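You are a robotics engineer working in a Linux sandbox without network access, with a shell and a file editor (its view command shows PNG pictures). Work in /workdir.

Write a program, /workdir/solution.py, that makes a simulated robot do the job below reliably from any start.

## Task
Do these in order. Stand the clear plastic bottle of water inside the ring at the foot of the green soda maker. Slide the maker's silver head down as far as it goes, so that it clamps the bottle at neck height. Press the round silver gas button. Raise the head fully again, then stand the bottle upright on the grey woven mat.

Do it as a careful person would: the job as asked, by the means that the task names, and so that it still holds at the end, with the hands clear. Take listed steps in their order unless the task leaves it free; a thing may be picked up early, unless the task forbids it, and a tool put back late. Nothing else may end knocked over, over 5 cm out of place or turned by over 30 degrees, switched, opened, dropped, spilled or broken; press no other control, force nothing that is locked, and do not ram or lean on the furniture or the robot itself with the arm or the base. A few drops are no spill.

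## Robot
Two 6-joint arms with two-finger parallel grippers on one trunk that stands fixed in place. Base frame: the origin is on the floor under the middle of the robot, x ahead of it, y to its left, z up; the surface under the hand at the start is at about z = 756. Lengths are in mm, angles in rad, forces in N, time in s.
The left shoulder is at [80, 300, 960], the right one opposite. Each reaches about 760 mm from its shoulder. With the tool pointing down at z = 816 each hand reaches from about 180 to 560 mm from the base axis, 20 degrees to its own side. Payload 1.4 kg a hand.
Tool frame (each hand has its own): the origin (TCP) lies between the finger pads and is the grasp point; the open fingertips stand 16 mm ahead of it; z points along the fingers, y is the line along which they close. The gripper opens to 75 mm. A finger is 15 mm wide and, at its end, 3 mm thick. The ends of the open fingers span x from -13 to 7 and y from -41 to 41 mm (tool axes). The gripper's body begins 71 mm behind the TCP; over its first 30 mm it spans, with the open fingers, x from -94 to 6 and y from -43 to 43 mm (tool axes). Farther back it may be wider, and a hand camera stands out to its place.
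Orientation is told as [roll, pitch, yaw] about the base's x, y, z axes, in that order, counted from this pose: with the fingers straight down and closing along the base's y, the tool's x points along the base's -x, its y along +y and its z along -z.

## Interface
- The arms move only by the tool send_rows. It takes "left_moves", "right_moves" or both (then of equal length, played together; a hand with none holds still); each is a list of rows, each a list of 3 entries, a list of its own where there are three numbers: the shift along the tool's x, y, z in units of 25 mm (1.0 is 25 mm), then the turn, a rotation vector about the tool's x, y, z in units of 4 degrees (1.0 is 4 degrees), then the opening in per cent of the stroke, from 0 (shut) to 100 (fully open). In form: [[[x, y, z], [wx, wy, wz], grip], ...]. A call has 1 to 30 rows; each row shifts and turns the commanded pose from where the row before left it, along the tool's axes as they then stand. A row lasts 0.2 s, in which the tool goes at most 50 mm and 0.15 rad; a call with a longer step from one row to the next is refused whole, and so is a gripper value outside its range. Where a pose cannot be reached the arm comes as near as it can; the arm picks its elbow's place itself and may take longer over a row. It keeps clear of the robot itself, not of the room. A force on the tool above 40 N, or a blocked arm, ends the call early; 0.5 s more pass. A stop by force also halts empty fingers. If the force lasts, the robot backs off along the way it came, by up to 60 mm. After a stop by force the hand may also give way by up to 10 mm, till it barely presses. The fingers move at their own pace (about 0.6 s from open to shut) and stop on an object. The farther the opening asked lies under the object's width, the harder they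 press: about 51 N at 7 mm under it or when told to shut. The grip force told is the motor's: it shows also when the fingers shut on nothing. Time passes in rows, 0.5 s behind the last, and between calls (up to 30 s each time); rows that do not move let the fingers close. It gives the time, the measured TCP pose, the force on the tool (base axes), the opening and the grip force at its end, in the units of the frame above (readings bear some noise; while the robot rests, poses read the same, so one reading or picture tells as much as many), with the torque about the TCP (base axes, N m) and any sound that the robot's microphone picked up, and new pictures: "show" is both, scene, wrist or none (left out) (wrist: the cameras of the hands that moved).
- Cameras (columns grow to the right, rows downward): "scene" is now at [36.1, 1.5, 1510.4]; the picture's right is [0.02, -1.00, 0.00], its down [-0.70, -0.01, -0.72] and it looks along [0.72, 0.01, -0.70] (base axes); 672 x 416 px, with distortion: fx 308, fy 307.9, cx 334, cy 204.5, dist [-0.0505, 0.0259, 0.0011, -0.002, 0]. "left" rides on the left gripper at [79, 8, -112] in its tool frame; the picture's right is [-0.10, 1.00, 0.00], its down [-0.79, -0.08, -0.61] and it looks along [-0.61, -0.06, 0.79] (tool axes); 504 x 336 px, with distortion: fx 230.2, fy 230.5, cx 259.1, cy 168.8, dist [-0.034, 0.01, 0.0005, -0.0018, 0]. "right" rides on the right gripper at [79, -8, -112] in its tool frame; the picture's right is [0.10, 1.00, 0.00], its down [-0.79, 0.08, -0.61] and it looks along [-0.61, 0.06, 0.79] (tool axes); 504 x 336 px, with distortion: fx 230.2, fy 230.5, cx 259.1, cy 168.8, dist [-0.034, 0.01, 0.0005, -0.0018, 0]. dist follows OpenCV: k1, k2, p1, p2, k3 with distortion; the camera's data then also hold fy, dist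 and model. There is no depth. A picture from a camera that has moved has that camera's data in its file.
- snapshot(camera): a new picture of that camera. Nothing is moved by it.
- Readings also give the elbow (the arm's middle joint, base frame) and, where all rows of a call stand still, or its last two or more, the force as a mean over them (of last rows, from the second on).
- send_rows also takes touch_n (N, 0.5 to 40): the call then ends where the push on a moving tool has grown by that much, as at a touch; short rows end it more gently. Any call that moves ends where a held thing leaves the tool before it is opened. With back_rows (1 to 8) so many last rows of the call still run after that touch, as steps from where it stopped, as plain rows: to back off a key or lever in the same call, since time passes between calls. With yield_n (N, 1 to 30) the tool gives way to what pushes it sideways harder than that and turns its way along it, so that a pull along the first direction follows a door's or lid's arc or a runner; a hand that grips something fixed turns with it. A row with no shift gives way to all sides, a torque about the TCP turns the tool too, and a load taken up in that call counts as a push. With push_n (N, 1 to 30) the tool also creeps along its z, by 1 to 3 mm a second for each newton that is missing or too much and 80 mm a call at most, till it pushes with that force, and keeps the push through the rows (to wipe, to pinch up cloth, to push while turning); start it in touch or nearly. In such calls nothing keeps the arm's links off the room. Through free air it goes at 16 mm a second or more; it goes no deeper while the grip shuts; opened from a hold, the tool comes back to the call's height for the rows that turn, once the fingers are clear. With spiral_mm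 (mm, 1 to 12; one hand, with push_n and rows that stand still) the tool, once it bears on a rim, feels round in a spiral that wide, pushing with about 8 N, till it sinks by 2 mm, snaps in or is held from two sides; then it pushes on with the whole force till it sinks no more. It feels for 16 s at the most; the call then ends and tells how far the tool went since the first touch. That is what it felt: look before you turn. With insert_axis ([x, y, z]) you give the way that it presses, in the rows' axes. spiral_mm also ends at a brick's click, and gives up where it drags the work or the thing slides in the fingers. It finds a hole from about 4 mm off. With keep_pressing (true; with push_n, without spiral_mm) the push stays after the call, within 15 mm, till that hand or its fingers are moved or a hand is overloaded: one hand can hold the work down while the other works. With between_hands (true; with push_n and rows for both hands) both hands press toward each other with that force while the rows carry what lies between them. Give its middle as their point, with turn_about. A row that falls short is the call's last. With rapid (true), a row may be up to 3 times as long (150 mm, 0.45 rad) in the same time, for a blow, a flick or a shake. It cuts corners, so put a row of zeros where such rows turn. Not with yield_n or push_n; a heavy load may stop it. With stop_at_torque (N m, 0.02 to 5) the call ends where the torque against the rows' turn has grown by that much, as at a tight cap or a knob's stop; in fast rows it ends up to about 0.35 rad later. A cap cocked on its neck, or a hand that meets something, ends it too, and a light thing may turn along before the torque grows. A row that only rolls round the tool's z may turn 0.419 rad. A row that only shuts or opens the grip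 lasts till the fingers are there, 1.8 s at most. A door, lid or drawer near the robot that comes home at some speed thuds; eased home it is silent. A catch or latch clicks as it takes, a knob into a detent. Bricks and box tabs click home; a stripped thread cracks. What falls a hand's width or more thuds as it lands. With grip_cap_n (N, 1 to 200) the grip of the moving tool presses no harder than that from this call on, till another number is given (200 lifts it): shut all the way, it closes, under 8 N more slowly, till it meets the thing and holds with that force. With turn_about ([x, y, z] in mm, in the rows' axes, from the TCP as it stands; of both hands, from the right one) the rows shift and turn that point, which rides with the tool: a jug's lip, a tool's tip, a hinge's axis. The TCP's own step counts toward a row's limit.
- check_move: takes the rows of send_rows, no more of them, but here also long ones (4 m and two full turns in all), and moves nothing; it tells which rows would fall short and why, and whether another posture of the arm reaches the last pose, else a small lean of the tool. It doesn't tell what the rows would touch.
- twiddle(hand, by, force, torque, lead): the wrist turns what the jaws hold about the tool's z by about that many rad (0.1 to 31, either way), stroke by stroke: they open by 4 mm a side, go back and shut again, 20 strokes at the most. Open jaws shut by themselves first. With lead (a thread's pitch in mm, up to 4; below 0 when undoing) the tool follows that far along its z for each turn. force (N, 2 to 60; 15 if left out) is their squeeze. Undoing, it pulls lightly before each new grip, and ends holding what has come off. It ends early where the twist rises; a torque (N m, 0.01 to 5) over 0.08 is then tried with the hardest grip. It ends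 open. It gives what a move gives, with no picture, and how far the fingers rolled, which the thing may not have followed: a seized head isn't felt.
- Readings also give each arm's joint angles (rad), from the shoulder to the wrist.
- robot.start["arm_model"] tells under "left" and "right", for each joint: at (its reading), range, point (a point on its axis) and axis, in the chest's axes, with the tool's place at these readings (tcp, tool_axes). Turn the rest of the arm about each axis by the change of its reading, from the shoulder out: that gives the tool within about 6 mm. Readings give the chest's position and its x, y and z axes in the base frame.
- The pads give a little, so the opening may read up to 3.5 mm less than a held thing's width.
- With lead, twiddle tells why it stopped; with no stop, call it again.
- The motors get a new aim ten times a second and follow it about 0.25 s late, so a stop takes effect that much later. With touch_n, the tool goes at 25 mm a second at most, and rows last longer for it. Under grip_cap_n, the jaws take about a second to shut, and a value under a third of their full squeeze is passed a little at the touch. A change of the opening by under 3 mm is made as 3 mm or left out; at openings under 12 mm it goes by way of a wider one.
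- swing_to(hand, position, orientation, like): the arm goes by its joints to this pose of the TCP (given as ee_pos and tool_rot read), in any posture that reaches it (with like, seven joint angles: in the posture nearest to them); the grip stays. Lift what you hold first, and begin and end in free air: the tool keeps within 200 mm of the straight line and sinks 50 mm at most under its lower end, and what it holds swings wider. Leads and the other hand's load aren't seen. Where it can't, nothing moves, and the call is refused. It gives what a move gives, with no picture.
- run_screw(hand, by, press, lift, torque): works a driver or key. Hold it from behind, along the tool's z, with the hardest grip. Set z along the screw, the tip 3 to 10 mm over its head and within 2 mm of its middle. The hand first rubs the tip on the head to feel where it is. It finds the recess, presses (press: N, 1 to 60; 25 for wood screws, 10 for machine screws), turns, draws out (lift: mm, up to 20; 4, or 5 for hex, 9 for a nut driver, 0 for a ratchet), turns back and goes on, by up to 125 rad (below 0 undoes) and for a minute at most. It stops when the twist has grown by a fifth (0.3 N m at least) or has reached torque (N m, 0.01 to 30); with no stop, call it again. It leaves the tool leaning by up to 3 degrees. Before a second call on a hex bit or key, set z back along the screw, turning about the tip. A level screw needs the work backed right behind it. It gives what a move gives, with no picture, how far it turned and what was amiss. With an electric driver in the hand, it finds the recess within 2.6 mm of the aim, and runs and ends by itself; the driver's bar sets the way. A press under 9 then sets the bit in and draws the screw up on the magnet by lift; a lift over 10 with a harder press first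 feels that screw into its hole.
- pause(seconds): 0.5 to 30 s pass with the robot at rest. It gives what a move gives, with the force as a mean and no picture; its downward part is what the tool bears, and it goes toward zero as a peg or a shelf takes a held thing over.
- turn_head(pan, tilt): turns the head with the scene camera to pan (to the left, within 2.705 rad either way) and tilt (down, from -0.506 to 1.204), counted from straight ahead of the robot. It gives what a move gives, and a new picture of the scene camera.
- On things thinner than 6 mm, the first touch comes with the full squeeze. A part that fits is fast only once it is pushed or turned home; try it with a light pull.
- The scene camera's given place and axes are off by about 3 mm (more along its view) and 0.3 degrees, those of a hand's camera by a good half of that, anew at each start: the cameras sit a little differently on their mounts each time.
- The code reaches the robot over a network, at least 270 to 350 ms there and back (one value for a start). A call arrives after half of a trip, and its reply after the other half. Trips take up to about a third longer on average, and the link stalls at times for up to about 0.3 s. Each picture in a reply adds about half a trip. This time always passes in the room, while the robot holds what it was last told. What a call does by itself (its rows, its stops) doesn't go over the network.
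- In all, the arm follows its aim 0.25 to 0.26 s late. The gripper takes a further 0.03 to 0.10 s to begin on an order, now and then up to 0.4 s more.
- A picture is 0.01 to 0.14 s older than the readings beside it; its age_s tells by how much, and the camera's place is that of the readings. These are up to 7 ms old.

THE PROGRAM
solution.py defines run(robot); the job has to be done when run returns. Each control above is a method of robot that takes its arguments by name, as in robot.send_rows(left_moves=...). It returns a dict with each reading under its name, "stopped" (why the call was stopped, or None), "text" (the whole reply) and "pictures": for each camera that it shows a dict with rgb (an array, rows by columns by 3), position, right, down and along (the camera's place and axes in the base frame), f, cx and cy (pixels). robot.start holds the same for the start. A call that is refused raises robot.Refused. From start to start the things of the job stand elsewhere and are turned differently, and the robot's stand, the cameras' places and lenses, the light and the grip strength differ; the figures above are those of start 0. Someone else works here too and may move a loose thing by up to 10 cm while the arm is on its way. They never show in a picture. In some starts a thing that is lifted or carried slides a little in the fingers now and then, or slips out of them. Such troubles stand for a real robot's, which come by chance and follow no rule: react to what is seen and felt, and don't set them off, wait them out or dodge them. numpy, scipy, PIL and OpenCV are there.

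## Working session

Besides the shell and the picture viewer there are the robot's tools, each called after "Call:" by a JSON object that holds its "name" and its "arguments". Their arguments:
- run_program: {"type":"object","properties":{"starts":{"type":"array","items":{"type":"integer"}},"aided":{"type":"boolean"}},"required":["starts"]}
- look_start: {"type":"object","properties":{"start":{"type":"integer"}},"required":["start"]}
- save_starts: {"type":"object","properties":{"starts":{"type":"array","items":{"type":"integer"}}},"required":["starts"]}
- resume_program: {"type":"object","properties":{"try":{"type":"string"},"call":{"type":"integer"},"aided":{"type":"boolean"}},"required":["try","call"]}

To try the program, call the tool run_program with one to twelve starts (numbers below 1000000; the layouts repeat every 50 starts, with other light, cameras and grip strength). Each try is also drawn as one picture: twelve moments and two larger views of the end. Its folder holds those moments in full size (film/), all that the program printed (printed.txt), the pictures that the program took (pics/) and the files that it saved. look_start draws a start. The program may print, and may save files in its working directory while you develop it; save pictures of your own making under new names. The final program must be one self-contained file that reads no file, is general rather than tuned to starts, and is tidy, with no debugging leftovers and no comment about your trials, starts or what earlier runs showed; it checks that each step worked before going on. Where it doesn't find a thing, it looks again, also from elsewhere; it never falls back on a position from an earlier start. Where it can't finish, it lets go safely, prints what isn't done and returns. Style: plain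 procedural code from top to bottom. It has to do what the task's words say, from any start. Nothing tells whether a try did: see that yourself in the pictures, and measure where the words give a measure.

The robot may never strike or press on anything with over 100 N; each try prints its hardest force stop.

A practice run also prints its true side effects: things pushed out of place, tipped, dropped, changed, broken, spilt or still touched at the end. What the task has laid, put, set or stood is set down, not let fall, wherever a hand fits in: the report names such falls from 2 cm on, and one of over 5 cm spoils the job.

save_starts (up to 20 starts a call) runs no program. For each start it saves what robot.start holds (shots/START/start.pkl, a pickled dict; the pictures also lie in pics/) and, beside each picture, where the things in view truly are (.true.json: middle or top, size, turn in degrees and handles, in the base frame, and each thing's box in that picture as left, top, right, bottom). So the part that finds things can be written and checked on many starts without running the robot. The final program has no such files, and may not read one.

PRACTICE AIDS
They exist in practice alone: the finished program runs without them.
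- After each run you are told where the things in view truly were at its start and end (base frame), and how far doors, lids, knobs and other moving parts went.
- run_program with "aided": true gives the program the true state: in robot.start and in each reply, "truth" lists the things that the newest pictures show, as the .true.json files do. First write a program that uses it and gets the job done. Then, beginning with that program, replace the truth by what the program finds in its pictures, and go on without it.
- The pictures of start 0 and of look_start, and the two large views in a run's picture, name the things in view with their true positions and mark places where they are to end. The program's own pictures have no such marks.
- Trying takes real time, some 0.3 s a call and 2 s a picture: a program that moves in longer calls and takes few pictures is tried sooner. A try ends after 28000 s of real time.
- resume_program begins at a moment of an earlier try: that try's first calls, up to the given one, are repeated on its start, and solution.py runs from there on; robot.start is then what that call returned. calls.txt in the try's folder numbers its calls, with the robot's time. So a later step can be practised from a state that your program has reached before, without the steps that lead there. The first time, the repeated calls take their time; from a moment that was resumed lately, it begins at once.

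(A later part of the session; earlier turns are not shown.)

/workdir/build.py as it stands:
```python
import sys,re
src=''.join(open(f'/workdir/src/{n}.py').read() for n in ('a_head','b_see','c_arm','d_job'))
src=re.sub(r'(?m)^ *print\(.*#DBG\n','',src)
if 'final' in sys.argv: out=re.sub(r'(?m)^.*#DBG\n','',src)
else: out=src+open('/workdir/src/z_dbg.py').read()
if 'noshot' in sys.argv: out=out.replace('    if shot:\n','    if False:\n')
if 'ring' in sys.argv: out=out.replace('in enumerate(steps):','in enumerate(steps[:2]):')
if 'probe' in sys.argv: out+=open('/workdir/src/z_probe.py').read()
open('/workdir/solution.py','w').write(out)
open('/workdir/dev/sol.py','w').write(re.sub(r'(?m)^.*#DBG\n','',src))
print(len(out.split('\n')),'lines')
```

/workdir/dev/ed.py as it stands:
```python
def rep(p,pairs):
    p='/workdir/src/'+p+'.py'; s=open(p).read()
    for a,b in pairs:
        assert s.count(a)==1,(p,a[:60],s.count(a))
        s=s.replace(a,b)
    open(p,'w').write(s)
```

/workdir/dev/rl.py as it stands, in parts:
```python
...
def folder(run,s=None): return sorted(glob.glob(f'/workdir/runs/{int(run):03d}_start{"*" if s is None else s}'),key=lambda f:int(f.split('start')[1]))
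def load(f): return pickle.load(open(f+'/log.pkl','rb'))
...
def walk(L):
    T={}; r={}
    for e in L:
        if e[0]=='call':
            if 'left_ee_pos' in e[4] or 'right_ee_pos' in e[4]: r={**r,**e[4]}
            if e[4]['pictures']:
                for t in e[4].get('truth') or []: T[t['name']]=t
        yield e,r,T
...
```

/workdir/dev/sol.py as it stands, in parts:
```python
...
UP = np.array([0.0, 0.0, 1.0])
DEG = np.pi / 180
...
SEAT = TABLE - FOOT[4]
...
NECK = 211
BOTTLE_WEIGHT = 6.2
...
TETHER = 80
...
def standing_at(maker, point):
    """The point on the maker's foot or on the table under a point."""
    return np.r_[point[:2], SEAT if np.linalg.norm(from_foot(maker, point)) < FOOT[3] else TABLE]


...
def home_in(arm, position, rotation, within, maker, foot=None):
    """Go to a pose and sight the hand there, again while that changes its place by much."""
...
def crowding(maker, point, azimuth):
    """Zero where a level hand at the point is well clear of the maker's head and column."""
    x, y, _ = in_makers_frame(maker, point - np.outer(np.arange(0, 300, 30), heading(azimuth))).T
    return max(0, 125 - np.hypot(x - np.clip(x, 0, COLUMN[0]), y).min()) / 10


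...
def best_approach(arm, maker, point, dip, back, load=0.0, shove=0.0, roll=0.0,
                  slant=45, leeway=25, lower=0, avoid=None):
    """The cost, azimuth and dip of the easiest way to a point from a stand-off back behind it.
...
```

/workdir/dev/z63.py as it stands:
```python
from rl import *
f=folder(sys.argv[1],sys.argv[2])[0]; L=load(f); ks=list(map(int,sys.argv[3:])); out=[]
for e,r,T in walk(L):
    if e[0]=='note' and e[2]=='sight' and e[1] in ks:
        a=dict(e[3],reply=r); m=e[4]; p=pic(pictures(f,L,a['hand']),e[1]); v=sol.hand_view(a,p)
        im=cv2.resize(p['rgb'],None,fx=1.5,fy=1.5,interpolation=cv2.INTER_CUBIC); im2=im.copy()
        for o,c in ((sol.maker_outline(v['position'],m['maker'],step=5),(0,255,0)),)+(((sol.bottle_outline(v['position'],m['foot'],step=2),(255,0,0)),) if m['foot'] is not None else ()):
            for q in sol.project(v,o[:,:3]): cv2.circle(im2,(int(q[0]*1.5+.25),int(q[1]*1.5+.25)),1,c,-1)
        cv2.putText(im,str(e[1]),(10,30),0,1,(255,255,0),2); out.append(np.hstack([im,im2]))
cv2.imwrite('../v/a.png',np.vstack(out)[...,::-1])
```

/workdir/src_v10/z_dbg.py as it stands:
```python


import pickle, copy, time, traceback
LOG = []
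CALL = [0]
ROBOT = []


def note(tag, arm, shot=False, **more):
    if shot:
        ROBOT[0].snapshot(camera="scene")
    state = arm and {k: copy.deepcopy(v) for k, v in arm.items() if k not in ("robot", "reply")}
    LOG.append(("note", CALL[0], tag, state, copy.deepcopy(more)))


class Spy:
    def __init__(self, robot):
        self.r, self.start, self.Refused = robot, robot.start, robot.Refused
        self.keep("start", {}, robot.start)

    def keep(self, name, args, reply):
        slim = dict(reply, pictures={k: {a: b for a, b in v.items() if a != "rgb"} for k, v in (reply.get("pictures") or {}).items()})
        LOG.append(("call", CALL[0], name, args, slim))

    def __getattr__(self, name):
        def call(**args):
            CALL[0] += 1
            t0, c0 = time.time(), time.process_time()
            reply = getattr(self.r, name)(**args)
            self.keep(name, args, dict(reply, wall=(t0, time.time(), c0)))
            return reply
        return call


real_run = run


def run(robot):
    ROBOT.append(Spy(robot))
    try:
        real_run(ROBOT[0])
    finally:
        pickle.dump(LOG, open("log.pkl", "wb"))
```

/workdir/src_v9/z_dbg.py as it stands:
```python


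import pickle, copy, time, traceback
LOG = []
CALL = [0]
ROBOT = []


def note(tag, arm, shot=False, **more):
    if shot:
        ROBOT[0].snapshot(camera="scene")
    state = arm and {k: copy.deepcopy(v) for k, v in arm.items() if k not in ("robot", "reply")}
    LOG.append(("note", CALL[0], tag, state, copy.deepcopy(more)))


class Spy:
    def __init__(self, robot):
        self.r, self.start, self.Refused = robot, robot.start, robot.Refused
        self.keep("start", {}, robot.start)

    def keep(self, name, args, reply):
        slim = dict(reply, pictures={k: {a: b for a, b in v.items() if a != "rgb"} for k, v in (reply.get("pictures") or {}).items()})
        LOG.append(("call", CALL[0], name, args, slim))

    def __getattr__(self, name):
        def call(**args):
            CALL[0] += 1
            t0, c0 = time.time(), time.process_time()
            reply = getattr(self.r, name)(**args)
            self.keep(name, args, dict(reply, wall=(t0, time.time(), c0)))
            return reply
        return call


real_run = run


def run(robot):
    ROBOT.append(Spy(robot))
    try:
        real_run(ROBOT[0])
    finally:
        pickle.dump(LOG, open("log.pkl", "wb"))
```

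```bash
cd /workdir/dev; cat > z66.py <<'E'
import os
from rl import *
G=[];H=[]
for run in range(26,60):
    for f in folder(run):
        if not os.path.exists(f+'/log.pkl'): continue
        L=load(f); n=0
        for e,r,T in walk(L):
            if e[0]!='note': continue
            _,k,tag,a,m=e
            if tag=='gate': n=0
            if tag=='ring':
                n+=1
                d=np.linalg.norm((m['held'][0]-m['maker']['seat'])[:2]); s=(m['seen']-m['held'][0])[:2]
                (G if d>70 else H).append((f.split('/')[-1],k,m['bscore'],np.linalg.norm(s),m['score'],n,m['held'][0]))
q=[0,1,2,5,10,25,50,75,90,95,98,100]
np.set_printoptions(precision=2)
for X in (G,H):
    print(len(X))
    for i,n in ((2,'bscore'),(3,'surprise'),(4,'maker')): print(n,np.percentile([r[i] for r in X],q))
    for r in X:
        if r[2]<0.4 or r[3]>15: print('  ',r[:2],np.array(r[2:6]),r[6].round())
E
python z66.py; python z63.py 40 510014 39 59 77
```

```text
152
bscore [0.13 0.23 0.26 0.28 0.34 0.5  0.57 0.6  0.63 0.63 0.64 0.65]
surprise [ 0.24  0.39  0.45  1.03  1.3   2.59  4.05  7.58 12.55 18.06 21.25 30.78]
maker [0.28 0.3  0.34 0.36 0.43 0.49 0.52 0.54 0.55 0.55 0.56 0.56]
   ('027_start117', 59) [0.29 6.14 0.5  1.  ] [277. 340. 789.]
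   ('027_start167', 36) [0.38 7.95 0.47 1.  ] [280. 338. 790.]
   ('027_start167', 38) [0.33 3.92 0.49 2.  ] [276. 335. 791.]
   ('027_start267', 37) [ 0.13 30.21  0.35  1.  ] [476. 191. 790.]
   ('028_start367', 35) [ 0.37 10.78  0.29  1.  ] [337. 187. 788.]
   ('028_start367', 37) [0.34 0.48 0.28 2.  ] [337. 184. 789.]
   ('030_start129', 39) [ 0.57 17.26  0.48  1.  ] [ 486. -237.  792.]
   ('031_start79', 44) [ 0.34 20.04  0.53  1.  ] [545.  19. 790.]
   ('031_start79', 47) [0.3  4.7  0.54 2.  ] [543.  19. 790.]
   ('031_start129', 75) [ 0.38 18.63  0.52  1.  ] [541.  15. 791.]
   ('031_start129', 77) [0.37 2.69 0.52 2.  ] [540.  15. 789.]
   ('033_start179', 44) [ 0.35 16.77  0.52  1.  ] [541.  20. 790.]
   ('033_start179', 46) [0.28 3.23 0.52 2.  ] [539.  21. 788.]
   ('033_start229', 46) [ 0.36 21.27  0.54  1.  ] [549.  15. 792.]
   ('033_start229', 49) [0.38 2.65 0.54 2.  ] [546.  16. 789.]
   ('036_start90479', 240) [ 0.26 12.07  0.45  1.  ] [ 425. -139.  790.]
   ('036_start90479', 243) [0.26 4.06 0.47 2.  ] [ 424. -137.  791.]
   ('036_start90479', 294) [0.26 2.63 0.46 1.  ] [ 425. -143.  788.]
   ('038_start90479', 42) [ 0.34 18.4   0.55  1.  ] [547.  22. 789.]
   ('038_start90479', 45) [0.34 2.7  0.55 2.  ] [546.  21. 788.]
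   ('040_start440029', 42) [ 0.36 17.78  0.53  1.  ] [541.  14. 788.]
   ('040_start440029', 44) [0.35 2.58 0.53 2.  ] [541.  13. 789.]
   ('040_start510014', 91) [ 0.24 19.66  0.54  1.  ] [466. 114. 791.]
   ('040_start510014', 124) [ 0.27 13.21  0.54  1.  ] [479. 118. 790.]
   ('040_start510014', 126) [ 0.27 25.52  0.54  2.  ] [478. 119. 788.]
   ('040_start510014', 128) [ 0.21 30.78  0.54  3.  ] [477. 119. 789.]
580
bscore [0.1  0.34 0.41 0.45 0.47 0.51 0.55 0.58 0.6  0.61 0.62 0.64]
surprise [ 0.06  0.15  0.18  0.36  0.49  0.96  2.25  4.64  6.48  8.22 11.21 16.65]
maker [0.31 0.36 0.36 0.39 0.41 0.44 0.46 0.48 0.5  0.5  0.51 0.52]
   ('026_start110', 64) [ 0.53 16.65  0.4  11.  ] [504. -14. 794.]
   ('027_start117', 62) [ 0.17 16.59  0.35  2.  ] [417. 317. 792.]
   ('027_start167', 41) [0.1  3.07 0.31 3.  ] [415. 325. 792.]
   ('030_start130', 154) [ 0.53 15.69  0.41 18.  ] [554. -65. 794.]
   ('033_start195', 52) [0.39 0.62 0.47 7.  ] [ 506. -119.  795.]
   ('033_start195', 54) [0.39 0.15 0.47 8.  ] [ 507. -119.  796.]
   ('033_start195', 59) [ 0.36  6.9   0.48 10.  ] [ 506. -118.  782.]
   ('033_start195', 67) [ 0.37  6.14  0.47 13.  ] [ 515. -121.  782.]
   ('033_start567', 71) [ 0.47 15.1   0.48 12.  ] [420. 318. 779.]
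   ('036_start90479', 248) [ 0.21 11.1   0.36  3.  ] [ 563. -136.  789.]
   ('036_start90479', 299) [ 0.27 12.02  0.36  2.  ] [ 563. -142.  790.]
   ('036_start90479', 304) [0.25 0.45 0.37 3.  ] [ 566. -143.  795.]
   ('036_start90479', 307) [0.26 3.33 0.38 4.  ] [ 564. -140.  781.]
```

View /workdir/v/a.png

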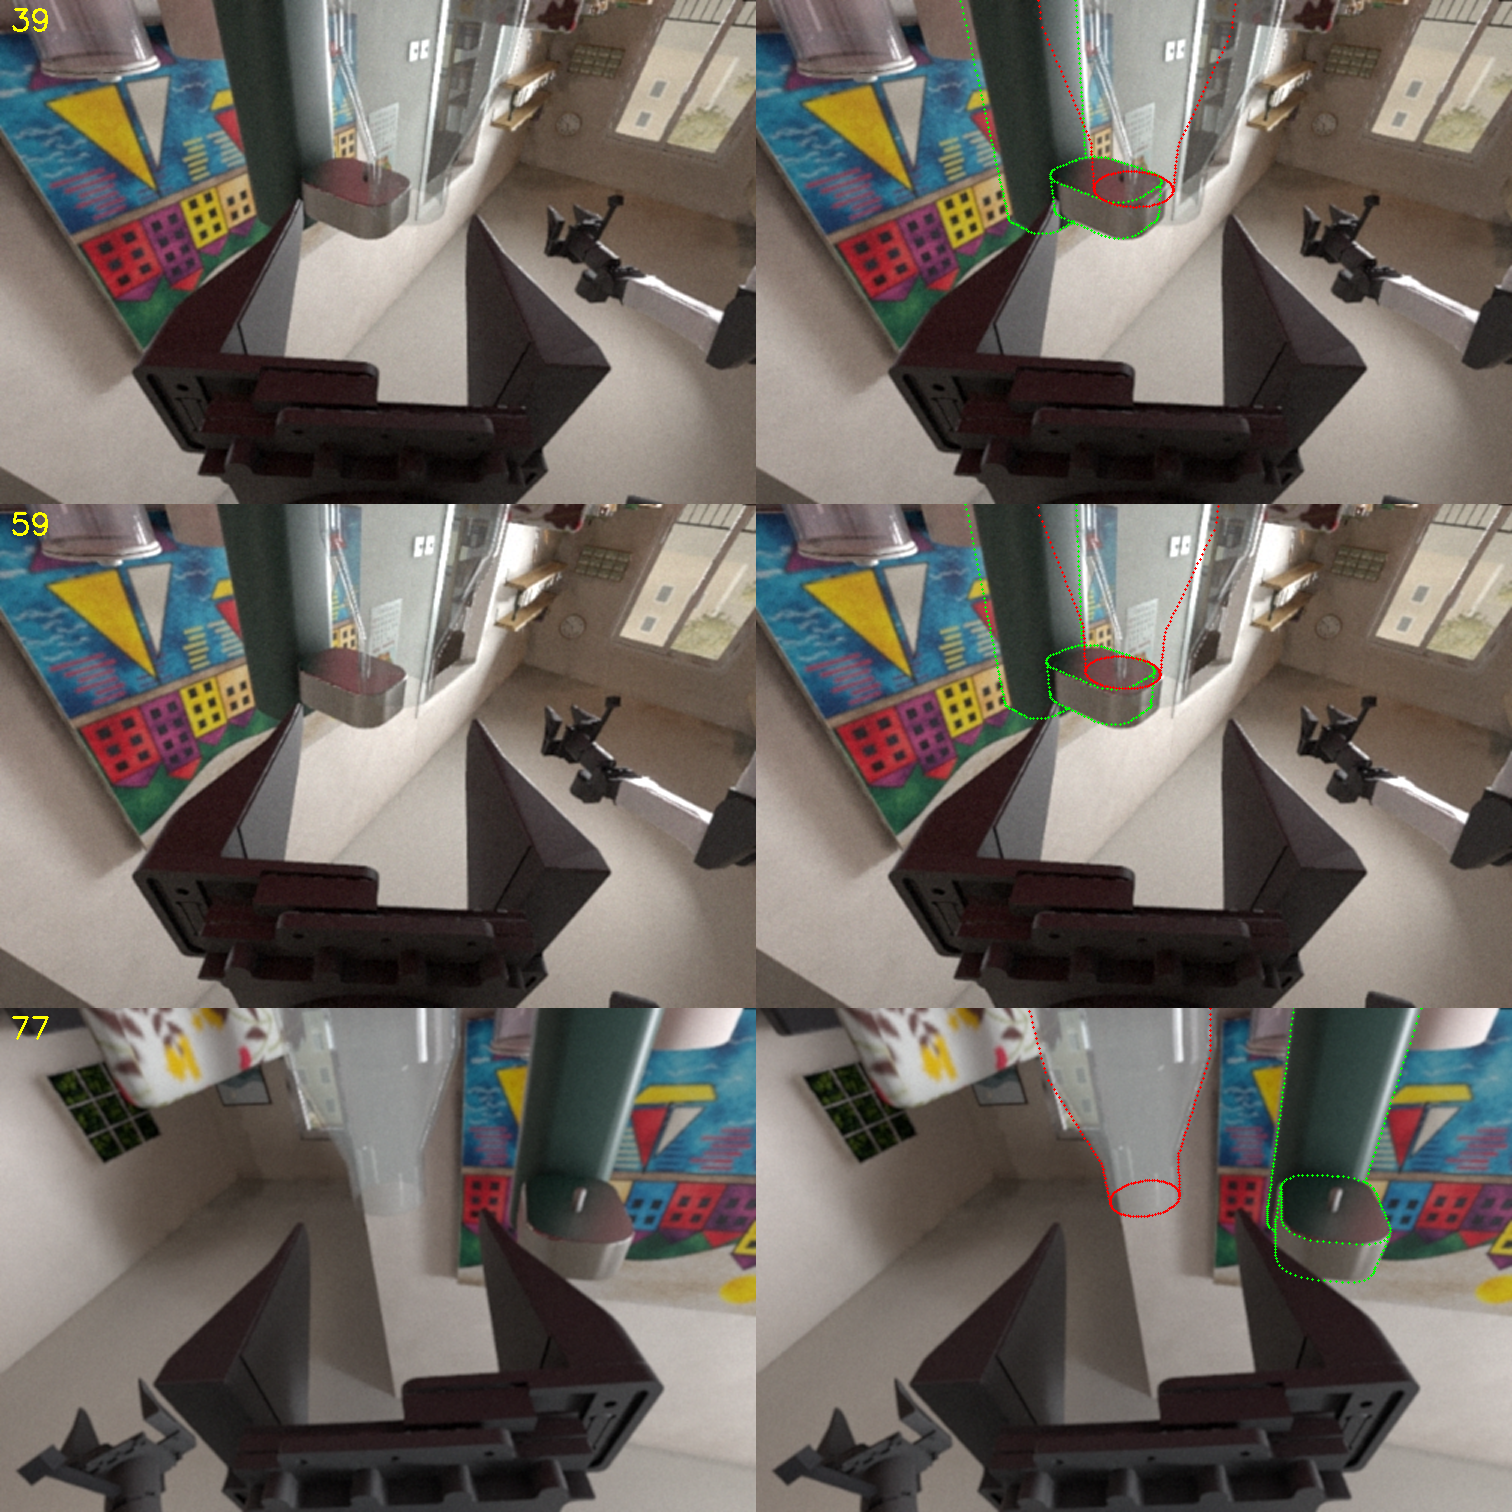

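```bash
cd /workdir; cp -r src src_v11; cd dev; cat > e4.py <<'E'
from ed import rep
rep('c_arm',[('''    """An arm's state. shift and turn correct its readings, and hold tells how the bottle sits in its fingers."""
    arm = dict(robot=robot, hand=hand, side=side, reply=robot.start, grip=100, tether=TETHER,
''','''    """An arm's state. shift and turn correct its readings, hold tells how the bottle sits in its fingers,
    and blind lists the places and azimuths at which its camera couldn't make the bottle out."""
    arm = dict(robot=robot, hand=hand, side=side, reply=robot.start, grip=100, tether=TETHER, blind=[],
''')])
rep('d_job',[
('''    A first sighting searches widely. The bottle has the last word on the shift, and a large change
    takes a clear fit. Tells whether it worked."""
''','''    A first sighting of the maker alone searches widely. The bottle has the last word on the shift,
    and a large change takes a clear fit. Tells whether it worked."""
'''),
('in searches[1:] if arm["sighted"] else searches:','in searches[1:] if arm["sighted"] or foot is not None else searches:'),
('fits = score > 0.19 and bottle_score > 0.21','fits = score > 0.19 and bottle_score > 0.25'),
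('''    needs = dict(back=110) if foot[2] == SEAT else dict(back=70, avoid=functools.partial(crowding, maker))
    return best_approach(arm, maker, foot + UP * NECK, -4 * DEG, load=BOTTLE_WEIGHT, leeway=45, **needs)
''','''    in_maker = foot[2] == SEAT
    blind = np.array([azimuth for place, azimuth in arm["blind"] if np.linalg.norm(place - foot) < 30])

    def avoid(neck, azimuth):
        return np.maximum(0, 30 - abs(azimuth - blind) / DEG).sum() / 4 + crowding(maker, neck, azimuth) * (not in_maker)

    back = 110 if in_maker else 70
    return best_approach(arm, maker, foot + UP * NECK, -4 * DEG, back, BOTTLE_WEIGHT, leeway=45, avoid=avoid)
'''),
('''        home_in(arm, position, rotation, within, maker, seen)
''','''        try:
            home_in(arm, position, rotation, within, maker, seen)
        except RuntimeError:
            arm["blind"].append((foot, azimuth))
            raise
'''),
('''from the ring's middle, and from where it was held to be."""
''','''from the ring's middle, and from where it was held to be.
    Beside the maker, where its outline may be too faint to trust, the arm's own reckoning will do."""
'''),
('''    if score < 0.25 or bottle_score < 0.25:
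        raise RuntimeError("the bottle or the ring is not where it should be")
    world["maker"] = maker
''','''    faint = bottle_score < 0.3
    if score < 0.25 or (faint and standing_at(maker, foot)[2] == SEAT):
        raise RuntimeError("the bottle or the ring is not where it should be")
    world["maker"], seen = maker, foot if faint else seen
'''),
])
E
python e4.py; cd ..; python build.py noshot; awk 'length>120' dev/sol.py; cd dev; time python mock.py 14 29 17 2>&1 | tail -20
```

```text
1324 lines
        return np.maximum(0, 30 - abs(azimuth - blind) / DEG).sum() / 4 + crowding(maker, neck, azimuth) * (not in_maker)
14 [512. -20.] 130c 41p 264s R2.6 T45 R0.0/60/12 R0.2/40/12 R3.7/65/-3 H1/-55/35 L1.6 T-70 in162 bottl:q=0 bottl:-dip=-3 raise:col=17 
29 [ 562. -120.] 130c 41p 265s R1.4 T50 R0.0/60/12 R1.0/30/10 R3.6/55/-3 H1/-55/35 L2.9 T-85 in160 
17 [412. 313.] 129c 41p 264s L6.4 T0 L0.0/-15/12 L0.0/0/12 L2.0/-10/5 H1/80/35 L8.1 T-10 in113 bottl:q=-74 bottl:-dip=-18 bottl:q=0 bottl:-dip=-10 
real	0m16.724s
user	0m15.908s
sys	0m0.106s
```

```bash
cd /workdir/dev; cat > e5.py <<'E'
from ed import rep
rep('d_job',[
('''def plan_taking(arm, maker, foot):
''','''def plan_taking(arm, maker, foot):
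    """The easiest way to the bottle's neck, clear of the maker and of views that have failed."""
'''),
('''        return np.maximum(0, 30 - abs(azimuth - blind) / DEG).sum() / 4 + crowding(maker, neck, azimuth) * (not in_maker)
''','''        cost = 0 if in_maker else crowding(maker, neck, azimuth)
        return cost + np.maximum(0, 30 - abs(azimuth - blind) / DEG).sum() / 4
'''),
])
E
python e5.py; cd ..; python build.py noshot; awk 'length>120' dev/sol.py; cd dev; python mock.py 14 29 17 2>&1 | tail -20
```

```text
1326 lines
14 [512. -20.] 130c 41p 264s R2.6 T45 R0.0/60/12 R0.2/40/12 R3.7/65/-3 H1/-55/35 L1.6 T-70 in162 bottl:q=0 bottl:-dip=-3 raise:col=17 
29 [ 562. -120.] 130c 41p 265s R1.4 T50 R0.0/60/12 R1.0/30/10 R3.6/55/-3 H1/-55/35 L2.9 T-85 in160 
17 [412. 313.] 129c 41p 264s L6.4 T0 L0.0/-15/12 L0.0/0/12 L2.0/-10/5 H1/80/35 L8.1 T-10 in113 bottl:q=-74 bottl:-dip=-18 bottl:q=0 bottl:-dip=-10 
```

Call:
{"name": "run_program", "arguments": {"starts": [510014,540014,550029,560017,570012,580018,590044,600023,610032,620005,630027,640033]}}

```text
start 510014: the program ran to its end; ended at 350 s after 167 calls; force stops 0; side effects: none; picture: runs/041_start510014/film.png
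truly, at the start (base frame, mm): soda bottle middle [386.0, -156.0, 869.0], turned 139.0 degrees; soda maker bottle seat top [512.0, -20.0, 777.0], turned -90.0 degrees; soda maker head middle [525.0, -20.0, 1084.0], slid to 0.8 (shut 0.0, open 58.0); soda maker gas button middle [630.0, -20.0, 1151.0], slid to -0.0 (shut 0.0, open 3.0); woven table mat middle [505.0, 310.0, 758.0], its own corners [[665.0, 552.0, 758.0], [334.0, 538.0, 760.0], [351.0, 77.0, 758.0], [682.0, 91.0, 759.0]], 100% lying open; soda maker middle [565.0, -20.0, 952.0], turned -90.0 degrees
truly, at the end (base frame, mm): soda bottle middle [501.0, 316.0, 870.0], turned 139.0 degrees; soda maker bottle seat top [512.0, -20.0, 777.0], turned -90.0 degrees; soda maker head middle [525.0, -20.0, 1084.0], slid to 0.1 (shut 0.0, open 58.0); soda maker gas button middle [630.0, -20.0, 1151.0], slid to -0.0 (shut 0.0, open 3.0); woven table mat middle [505.0, 310.0, 758.0], its own corners [[665.0, 552.0, 758.0], [334.0, 538.0, 760.0], [351.0, 77.0, 758.0], [682.0, 91.0, 759.0]], 100% lying open
truly, parts that move: soda maker head slides from 0 (shut) to 58 (open) mm: 0.8 at the start, -0 to 58 on the way, 0.1 at the end; soda maker gas button slides from 0 (shut) to 3 (open) mm: -0 at the start, -0 to 3 on the way, -0 at the end
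Trouble, trying to stand the bottle in the ring: the hand's camera can't confirm where the hand is
Done: the water is fizzed and the bottle stands on the mat.

start 540014: the program ran to its end; ended at 315 s after 149 calls; force stops 0; side effects: none; picture: runs/041_start540014/film.png
truly, at the start (base frame, mm): soda bottle middle [386.0, -156.0, 869.0], turned 139.0 degrees; soda maker bottle seat top [512.0, -20.0, 777.0], turned -90.0 degrees; soda maker head middle [525.0, -20.0, 1084.0], slid to 0.8 (shut 0.0, open 58.0); soda maker gas button middle [630.0, -20.0, 1151.0], slid to -0.0 (shut 0.0, open 3.0); woven table mat middle [505.0, 310.0, 758.0], its own corners [[665.0, 552.0, 758.0], [334.0, 538.0, 760.0], [351.0, 77.0, 758.0], [682.0, 91.0, 759.0]], 100% lying open; soda maker middle [565.0, -20.0, 952.0], turned -90.0 degrees
truly, at the end (base frame, mm): soda bottle middle [485.0, 314.0, 870.0], turned -157.0 degrees; soda maker bottle seat top [512.0, -20.0, 777.0], turned -90.0 degrees; soda maker head middle [525.0, -20.0, 1084.0], slid to 0.2 (shut 0.0, open 58.0); soda maker gas button middle [630.0, -20.0, 1151.0], slid to -0.0 (shut 0.0, open 3.0); woven table mat middle [505.0, 310.0, 758.0], its own corners [[665.0, 552.0, 758.0], [334.0, 538.0, 760.0], [351.0, 77.0, 758.0], [682.0, 91.0, 759.0]], 100% lying open
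truly, parts that move: soda maker head slides from 0 (shut) to 58 (open) mm: 0.8 at the start, 0 to 58 on the way, 0.2 at the end; soda maker gas button slides from 0 (shut) to 3 (open) mm: -0 at the start, -0 to 3 on the way, -0 at the end
Done: the water is fizzed and the bottle stands on the mat.

start 550029: the program ran to its end; ended at 327 s after 160 calls; force stops 0; side effects: none; picture: runs/041_start550029/film.png
truly, at the start (base frame, mm): soda bottle middle [431.0, -144.0, 869.0], turned -60.0 degrees; soda maker bottle seat top [562.0, -120.0, 777.0], turned -90.0 degrees; soda maker head middle [575.0, -120.0, 1084.0], slid to 0.8 (shut 0.0, open 58.0); soda maker gas button middle [680.0, -120.0, 1151.0], slid to -0.0 (shut 0.0, open 3.0); woven table mat middle [555.0, 210.0, 758.0], its own corners [[715.0, 452.0, 758.0], [384.0, 438.0, 760.0], [401.0, -23.0, 758.0], [732.0, -9.0, 759.0]], 100% lying open; soda maker middle [615.0, -120.0, 952.0], turned -90.0 degrees
truly, at the end (base frame, mm): soda bottle middle [529.0, 216.0, 870.0], turned -75.0 degrees; soda maker bottle seat top [562.0, -120.0, 777.0], turned -90.0 degrees; soda maker head middle [575.0, -120.0, 1084.0], slid to 0.2 (shut 0.0, open 58.0); soda maker gas button middle [680.0, -120.0, 1151.0], slid to -0.0 (shut 0.0, open 3.0); woven table mat middle [555.0, 210.0, 758.0], its own corners [[715.0, 452.0, 758.0], [384.0, 438.0, 760.0], [401.0, -23.0, 758.0], [732.0, -9.0, 759.0]], 100% lying open
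truly, parts that move: soda maker head slides from 0 (shut) to 58 (open) mm: 0.8 at the start, 0 to 58 on the way, 0.2 at the end; soda maker gas button slides from 0 (shut) to 3 (open) mm: -0 at the start, -0 to 3 on the way, -0 at the end
Trouble, trying to find the soda maker and the bottle: stopped in row 7 (right hand): the arm was blocked; the commanded pose is now the measured one
Done: the water is fizzed and the bottle stands on the mat.

start 560017: the program ran to its end; ended at 367 s after 180 calls; force stops 0; side effects: none; picture: runs/041_start560017/film.png
truly, at the start (base frame, mm): soda bottle middle [448.0, 69.0, 869.0], turned -93.0 degrees; soda maker bottle seat top [412.0, 313.0, 777.0], turned -45.0 degrees; soda maker head middle [421.0, 322.0, 1084.0], slid to 0.8 (shut 0.0, open 58.0); soda maker gas button middle [495.0, 396.0, 1151.0], slid to -0.0 (shut 0.0, open 3.0); woven table mat middle [174.0, 541.0, 758.0], its own corners [[116.0, 825.0, 758.0], [-109.0, 581.0, 760.0], [229.0, 267.0, 758.0], [453.0, 511.0, 759.0]], 100% lying open; soda maker middle [449.0, 350.0, 952.0], turned -45.0 degrees
truly, at the end (base frame, mm): soda bottle middle [307.0, 476.0, 870.0], turned -79.0 degrees; soda maker bottle seat top [411.0, 313.0, 777.0], turned -45.0 degrees; soda maker head middle [420.0, 322.0, 1084.0], slid to 0.1 (shut 0.0, open 58.0); soda maker gas button middle [495.0, 396.0, 1151.0], slid to -0.0 (shut 0.0, open 3.0); woven table mat middle [174.0, 541.0, 758.0], its own corners [[116.0, 825.0, 758.0], [-109.0, 581.0, 760.0], [229.0, 267.0, 758.0], [453.0, 511.0, 759.0]], 100% lying open; soda maker middle [449.0, 350.0, 952.0], turned -45.0 degrees
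truly, parts that move: soda maker head slides from 0 (shut) to 58 (open) mm: 0.8 at the start, 0 to 58 on the way, 0.1 at the end; soda maker gas button slides from 0 (shut) to 3 (open) mm: -0 at the start, -0 to 3 on the way, -0 at the end
Trouble, trying to stand the bottle in the ring: the bottle or the ring is not where it should be
Done: the water is fizzed and the bottle stands on the mat.

start 570012: the program ran to its end; ended at 300 s after 144 calls; force stops 0; side effects: none; picture: runs/041_start570012/film.png
truly, at the start (base frame, mm): soda bottle middle [488.0, -217.0, 869.0], turned -88.0 degrees; soda maker bottle seat top [562.0, -70.0, 777.0], turned -90.0 degrees; soda maker head middle [575.0, -70.0, 1084.0], slid to 0.8 (shut 0.0, open 58.0); soda maker gas button middle [680.0, -70.0, 1151.0], slid to -0.0 (shut 0.0, open 3.0); woven table mat middle [555.0, 260.0, 758.0], its own corners [[715.0, 502.0, 758.0], [384.0, 488.0, 760.0], [401.0, 27.0, 758.0], [732.0, 41.0, 759.0]], 100% lying open; soda maker middle [615.0, -70.0, 952.0], turned -90.0 degrees
truly, at the end (base frame, mm): soda bottle middle [545.0, 248.0, 870.0], turned -28.0 degrees; soda maker bottle seat top [562.0, -70.0, 777.0], turned -90.0 degrees; soda maker head middle [575.0, -70.0, 1084.0], slid to 0.3 (shut 0.0, open 58.0); soda maker gas button middle [680.0, -70.0, 1151.0], slid to -0.0 (shut 0.0, open 3.0); woven table mat middle [555.0, 260.0, 758.0], its own corners [[715.0, 502.0, 758.0], [384.0, 488.0, 760.0], [401.0, 27.0, 758.0], [732.0, 41.0, 759.0]], 100% lying open
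truly, parts that move: soda maker head slides from 0 (shut) to 58 (open) mm: 0.8 at the start, 0 to 58 on the way, 0.3 at the end; soda maker gas button slides from 0 (shut) to 3 (open) mm: -0 at the start, -0 to 3 on the way, -0 at the end
Done: the water is fizzed and the bottle stands on the mat.

start 580018: the program ran to its end; ended at 349 s after 171 calls; force stops 0; side effects: none; picture: runs/041_start580018/film.png
truly, at the start (base frame, mm): soda bottle middle [491.0, -302.0, 869.0], turned -129.0 degrees; soda maker bottle seat top [562.0, -70.0, 777.0], turned -90.0 degrees; soda maker head middle [575.0, -70.0, 1084.0], slid to 0.8 (shut 0.0, open 58.0); soda maker gas button middle [680.0, -70.0, 1151.0], slid to -0.0 (shut 0.0, open 3.0); woven table mat middle [555.0, 260.0, 758.0], its own corners [[715.0, 502.0, 758.0], [384.0, 488.0, 760.0], [401.0, 27.0, 758.0], [732.0, 41.0, 759.0]], 100% lying open; soda maker middle [615.0, -70.0, 952.0], turned -90.0 degrees
truly, at the end (base frame, mm): soda bottle middle [522.0, 252.0, 870.0], turned -57.0 degrees; soda maker bottle seat top [562.0, -70.0, 777.0], turned -90.0 degrees; soda maker head middle [575.0, -70.0, 1084.0], slid to 0.1 (shut 0.0, open 58.0); soda maker gas button middle [680.0, -70.0, 1151.0], slid to -0.0 (shut 0.0, open 3.0); woven table mat middle [555.0, 260.0, 758.0], its own corners [[715.0, 502.0, 758.0], [384.0, 488.0, 760.0], [401.0, 27.0, 758.0], [732.0, 41.0, 759.0]], 100% lying open
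truly, parts that move: soda maker head slides from 0 (shut) to 58 (open) mm: 0.8 at the start, 0 to 58 on the way, 0.1 at the end; soda maker gas button slides from 0 (shut) to 3 (open) mm: -0 at the start, -0 to 3 on the way, -0 at the end
Trouble, trying to stand the bottle on the mat: the bottle has left the fingers
Done: the water is fizzed and the bottle stands on the mat.

start 590044: the program ran to its end; ended at 357 s after 171 calls; force stops 0; side effects: none; picture: runs/041_start590044/film.png
truly, at the start (base frame, mm): soda bottle middle [435.0, -272.0, 869.0], turned -74.0 degrees; soda maker bottle seat top [512.0, -70.0, 777.0], turned -90.0 degrees; soda maker head middle [525.0, -70.0, 1084.0], slid to 0.8 (shut 0.0, open 58.0); soda maker gas button middle [630.0, -70.0, 1151.0], slid to -0.0 (shut 0.0, open 3.0); woven table mat middle [505.0, 260.0, 758.0], its own corners [[665.0, 502.0, 758.0], [334.0, 488.0, 760.0], [351.0, 27.0, 758.0], [682.0, 41.0, 759.0]], 100% lying open; soda maker middle [565.0, -70.0, 952.0], turned -90.0 degrees
truly, at the end (base frame, mm): soda bottle middle [505.0, 242.0, 870.0], turned 25.0 degrees; soda maker bottle seat top [512.0, -70.0, 777.0], turned -90.0 degrees; soda maker head middle [525.0, -70.0, 1084.0], slid to 0.2 (shut 0.0, open 58.0); soda maker gas button middle [630.0, -70.0, 1151.0], slid to -0.0 (shut 0.0, open 3.0); woven table mat middle [505.0, 260.0, 758.0], its own corners [[665.0, 502.0, 758.0], [334.0, 488.0, 760.0], [351.0, 27.0, 758.0], [682.0, 41.0, 759.0]], 100% lying open
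truly, parts that move: soda maker head slides from 0 (shut) to 58 (open) mm: 0.8 at the start, 0 to 58 on the way, 0.2 at the end; soda maker gas button slides from 0 (shut) to 3 (open) mm: -0 at the start, -0 to 3 on the way, -0 at the end
Trouble, trying to stand the bottle in the ring: the hand's camera can't confirm where the hand is
Done: the water is fizzed and the bottle stands on the mat.

start 600023: the program ran to its end; ended at 293 s after 151 calls; force stops 0; side effects: none; picture: runs/041_start600023/film.png
truly, at the start (base frame, mm): soda bottle middle [490.0, -291.0, 869.0], turned -7.0 degrees; soda maker bottle seat top [562.0, -70.0, 777.0], turned -90.0 degrees; soda maker head middle [575.0, -70.0, 1084.0], slid to 0.8 (shut 0.0, open 58.0); soda maker gas button middle [680.0, -70.0, 1151.0], slid to -0.0 (shut 0.0, open 3.0); woven table mat middle [555.0, 260.0, 758.0], its own corners [[715.0, 502.0, 758.0], [384.0, 488.0, 760.0], [401.0, 27.0, 758.0], [732.0, 41.0, 759.0]], 100% lying open; soda maker middle [615.0, -70.0, 952.0], turned -90.0 degrees
truly, at the end (base frame, mm): soda bottle middle [581.0, 248.0, 870.0], turned 69.0 degrees; soda maker bottle seat top [562.0, -70.0, 777.0], turned -90.0 degrees; soda maker head middle [575.0, -70.0, 1084.0], slid to 0.6 (shut 0.0, open 58.0); soda maker gas button middle [680.0, -70.0, 1151.0], slid to -0.0 (shut 0.0, open 3.0); woven table mat middle [555.0, 260.0, 758.0], its own corners [[715.0, 502.0, 758.0], [384.0, 488.0, 760.0], [401.0, 27.0, 758.0], [732.0, 41.0, 759.0]], 100% lying open
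truly, parts that move: soda maker head slides from 0 (shut) to 58 (open) mm: 0.8 at the start, 0.6 to 58 on the way, 0.6 at the end; soda maker gas button slides from 0 (shut) to 3 (open) mm: -0 at the start, -0 to 3 on the way, -0 at the end
Done: the water is fizzed and the bottle stands on the mat.

start 610032: the program ran to its end; ended at 313 s after 150 calls; force stops 0; side effects: none; picture: runs/041_start610032/film.png
truly, at the start (base frame, mm): soda bottle middle [357.0, -177.0, 869.0], turned 102.0 degrees; soda maker bottle seat top [512.0, -70.0, 777.0], turned -90.0 degrees; soda maker head middle [525.0, -70.0, 1084.0], slid to 0.8 (shut 0.0, open 58.0); soda maker gas button middle [630.0, -70.0, 1151.0], slid to -0.0 (shut 0.0, open 3.0); woven table mat middle [505.0, 260.0, 758.0], its own corners [[665.0, 502.0, 758.0], [334.0, 488.0, 760.0], [351.0, 27.0, 758.0], [682.0, 41.0, 759.0]], 100% lying open; soda maker middle [565.0, -70.0, 952.0], turned -90.0 degrees
truly, at the end (base frame, mm): soda bottle middle [519.0, 239.0, 870.0], turned 145.0 degrees; soda maker bottle seat top [512.0, -70.0, 777.0], turned -90.0 degrees; soda maker head middle [525.0, -70.0, 1084.0], slid to 0.2 (shut 0.0, open 58.0); soda maker gas button middle [630.0, -70.0, 1151.0], slid to -0.0 (shut 0.0, open 3.0); woven table mat middle [505.0, 260.0, 758.0], its own corners [[665.0, 502.0, 758.0], [334.0, 488.0, 760.0], [351.0, 27.0, 758.0], [682.0, 41.0, 759.0]], 100% lying open
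truly, parts that move: soda maker head slides from 0 (shut) to 58 (open) mm: 0.8 at the start, 0 to 58 on the way, 0.2 at the end; soda maker gas button slides from 0 (shut) to 3 (open) mm: -0 at the start, -0 to 3 on the way, -0 at the end
Done: the water is fizzed and the bottle stands on the mat.

start 620005: the program ran to its end; ended at 325 s after 153 calls; force stops 0; side effects: none; picture: runs/041_start620005/film.png
truly, at the start (base frame, mm): soda bottle middle [376.0, -157.0, 869.0], turned 177.0 degrees; soda maker bottle seat top [512.0, -70.0, 777.0], turned -90.0 degrees; soda maker head middle [525.0, -70.0, 1084.0], slid to 0.8 (shut 0.0, open 58.0); soda maker gas button middle [630.0, -70.0, 1151.0], slid to -0.0 (shut 0.0, open 3.0); woven table mat middle [505.0, 260.0, 758.0], its own corners [[665.0, 502.0, 758.0], [334.0, 488.0, 760.0], [351.0, 27.0, 758.0], [682.0, 41.0, 759.0]], 100% lying open; soda maker middle [565.0, -70.0, 952.0], turned -90.0 degrees
truly, at the end (base frame, mm): soda bottle middle [547.0, 192.0, 870.0], turned -143.0 degrees; soda maker bottle seat top [512.0, -70.0, 777.0], turned -90.0 degrees; soda maker head middle [525.0, -70.0, 1084.0], slid to 0.2 (shut 0.0, open 58.0); soda maker gas button middle [630.0, -70.0, 1151.0], slid to -0.0 (shut 0.0, open 3.0); woven table mat middle [505.0, 260.0, 758.0], its own corners [[665.0, 502.0, 758.0], [334.0, 488.0, 760.0], [351.0, 27.0, 758.0], [682.0, 41.0, 759.0]], 100% lying open
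truly, parts that move: soda maker head slides from 0 (shut) to 58 (open) mm: 0.8 at the start, 0 to 58 on the way, 0.2 at the end; soda maker gas button slides from 0 (shut) to 3 (open) mm: -0 at the start, -0 to 3 on the way, -0 at the end
Done: the water is fizzed and the bottle stands on the mat.

start 630027: the program ran to its end; ended at 290 s after 141 calls; force stops 0; side effects: none; picture: runs/041_start630027/film.png
truly, at the start (base frame, mm): soda bottle middle [513.0, -226.0, 869.0], turned 73.0 degrees; soda maker bottle seat top [562.0, -70.0, 777.0], turned -90.0 degrees; soda maker head middle [575.0, -70.0, 1084.0], slid to 0.8 (shut 0.0, open 58.0); soda maker gas button middle [680.0, -70.0, 1151.0], slid to -0.0 (shut 0.0, open 3.0); woven table mat middle [555.0, 260.0, 758.0], its own corners [[715.0, 502.0, 758.0], [384.0, 488.0, 760.0], [401.0, 27.0, 758.0], [732.0, 41.0, 759.0]], 100% lying open; soda maker middle [615.0, -70.0, 952.0], turned -90.0 degrees
truly, at the end (base frame, mm): soda bottle middle [581.0, 248.0, 870.0], turned 125.0 degrees; soda maker bottle seat top [562.0, -70.0, 777.0], turned -90.0 degrees; soda maker head middle [575.0, -70.0, 1084.0], slid to 0.2 (shut 0.0, open 58.0); soda maker gas button middle [680.0, -70.0, 1151.0], slid to -0.0 (shut 0.0, open 3.0); woven table mat middle [555.0, 260.0, 758.0], its own corners [[715.0, 502.0, 758.0], [384.0, 488.0, 760.0], [401.0, 27.0, 758.0], [732.0, 41.0, 759.0]], 100% lying open
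truly, parts that move: soda maker head slides from 0 (shut) to 58 (open) mm: 0.8 at the start, 0 to 58 on the way, 0.2 at the end; soda maker gas button slides from 0 (shut) to 3 (open) mm: -0 at the start, -0 to 3 on the way, -0 at the end
Done: the water is fizzed and the bottle stands on the mat.

start 640033: the program ran to its end; ended at 316 s after 149 calls; force stops 0; side effects: none; picture: runs/041_start640033/film.png
truly, at the start (base frame, mm): soda bottle middle [398.0, -193.0, 869.0], turned 24.0 degrees; soda maker bottle seat top [512.0, -20.0, 777.0], turned -90.0 degrees; soda maker head middle [525.0, -20.0, 1084.0], slid to 0.8 (shut 0.0, open 58.0); soda maker gas button middle [630.0, -20.0, 1151.0], slid to -0.0 (shut 0.0, open 3.0); woven table mat middle [505.0, 310.0, 758.0], its own corners [[665.0, 552.0, 758.0], [334.0, 538.0, 760.0], [351.0, 77.0, 758.0], [682.0, 91.0, 759.0]], 100% lying open; soda maker middle [565.0, -20.0, 952.0], turned -90.0 degrees
truly, at the end (base frame, mm): soda bottle middle [495.0, 328.0, 870.0], turned 83.0 degrees; soda maker bottle seat top [512.0, -20.0, 777.0], turned -90.0 degrees; soda maker head middle [525.0, -20.0, 1084.0], slid to 0.2 (shut 0.0, open 58.0); soda maker gas button middle [630.0, -20.0, 1151.0], slid to -0.0 (shut 0.0, open 3.0); woven table mat middle [505.0, 310.0, 758.0], its own corners [[665.0, 552.0, 758.0], [334.0, 538.0, 760.0], [351.0, 77.0, 758.0], [682.0, 91.0, 759.0]], 100% lying open
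truly, parts that move: soda maker head slides from 0 (shut) to 58 (open) mm: 0.8 at the start, 0 to 58 on the way, 0.2 at the end; soda maker gas button slides from 0 (shut) to 3 (open) mm: -0 at the start, -0 to 3 on the way, -0 at the end
Done: the water is fizzed and the bottle stands on the mat.
```

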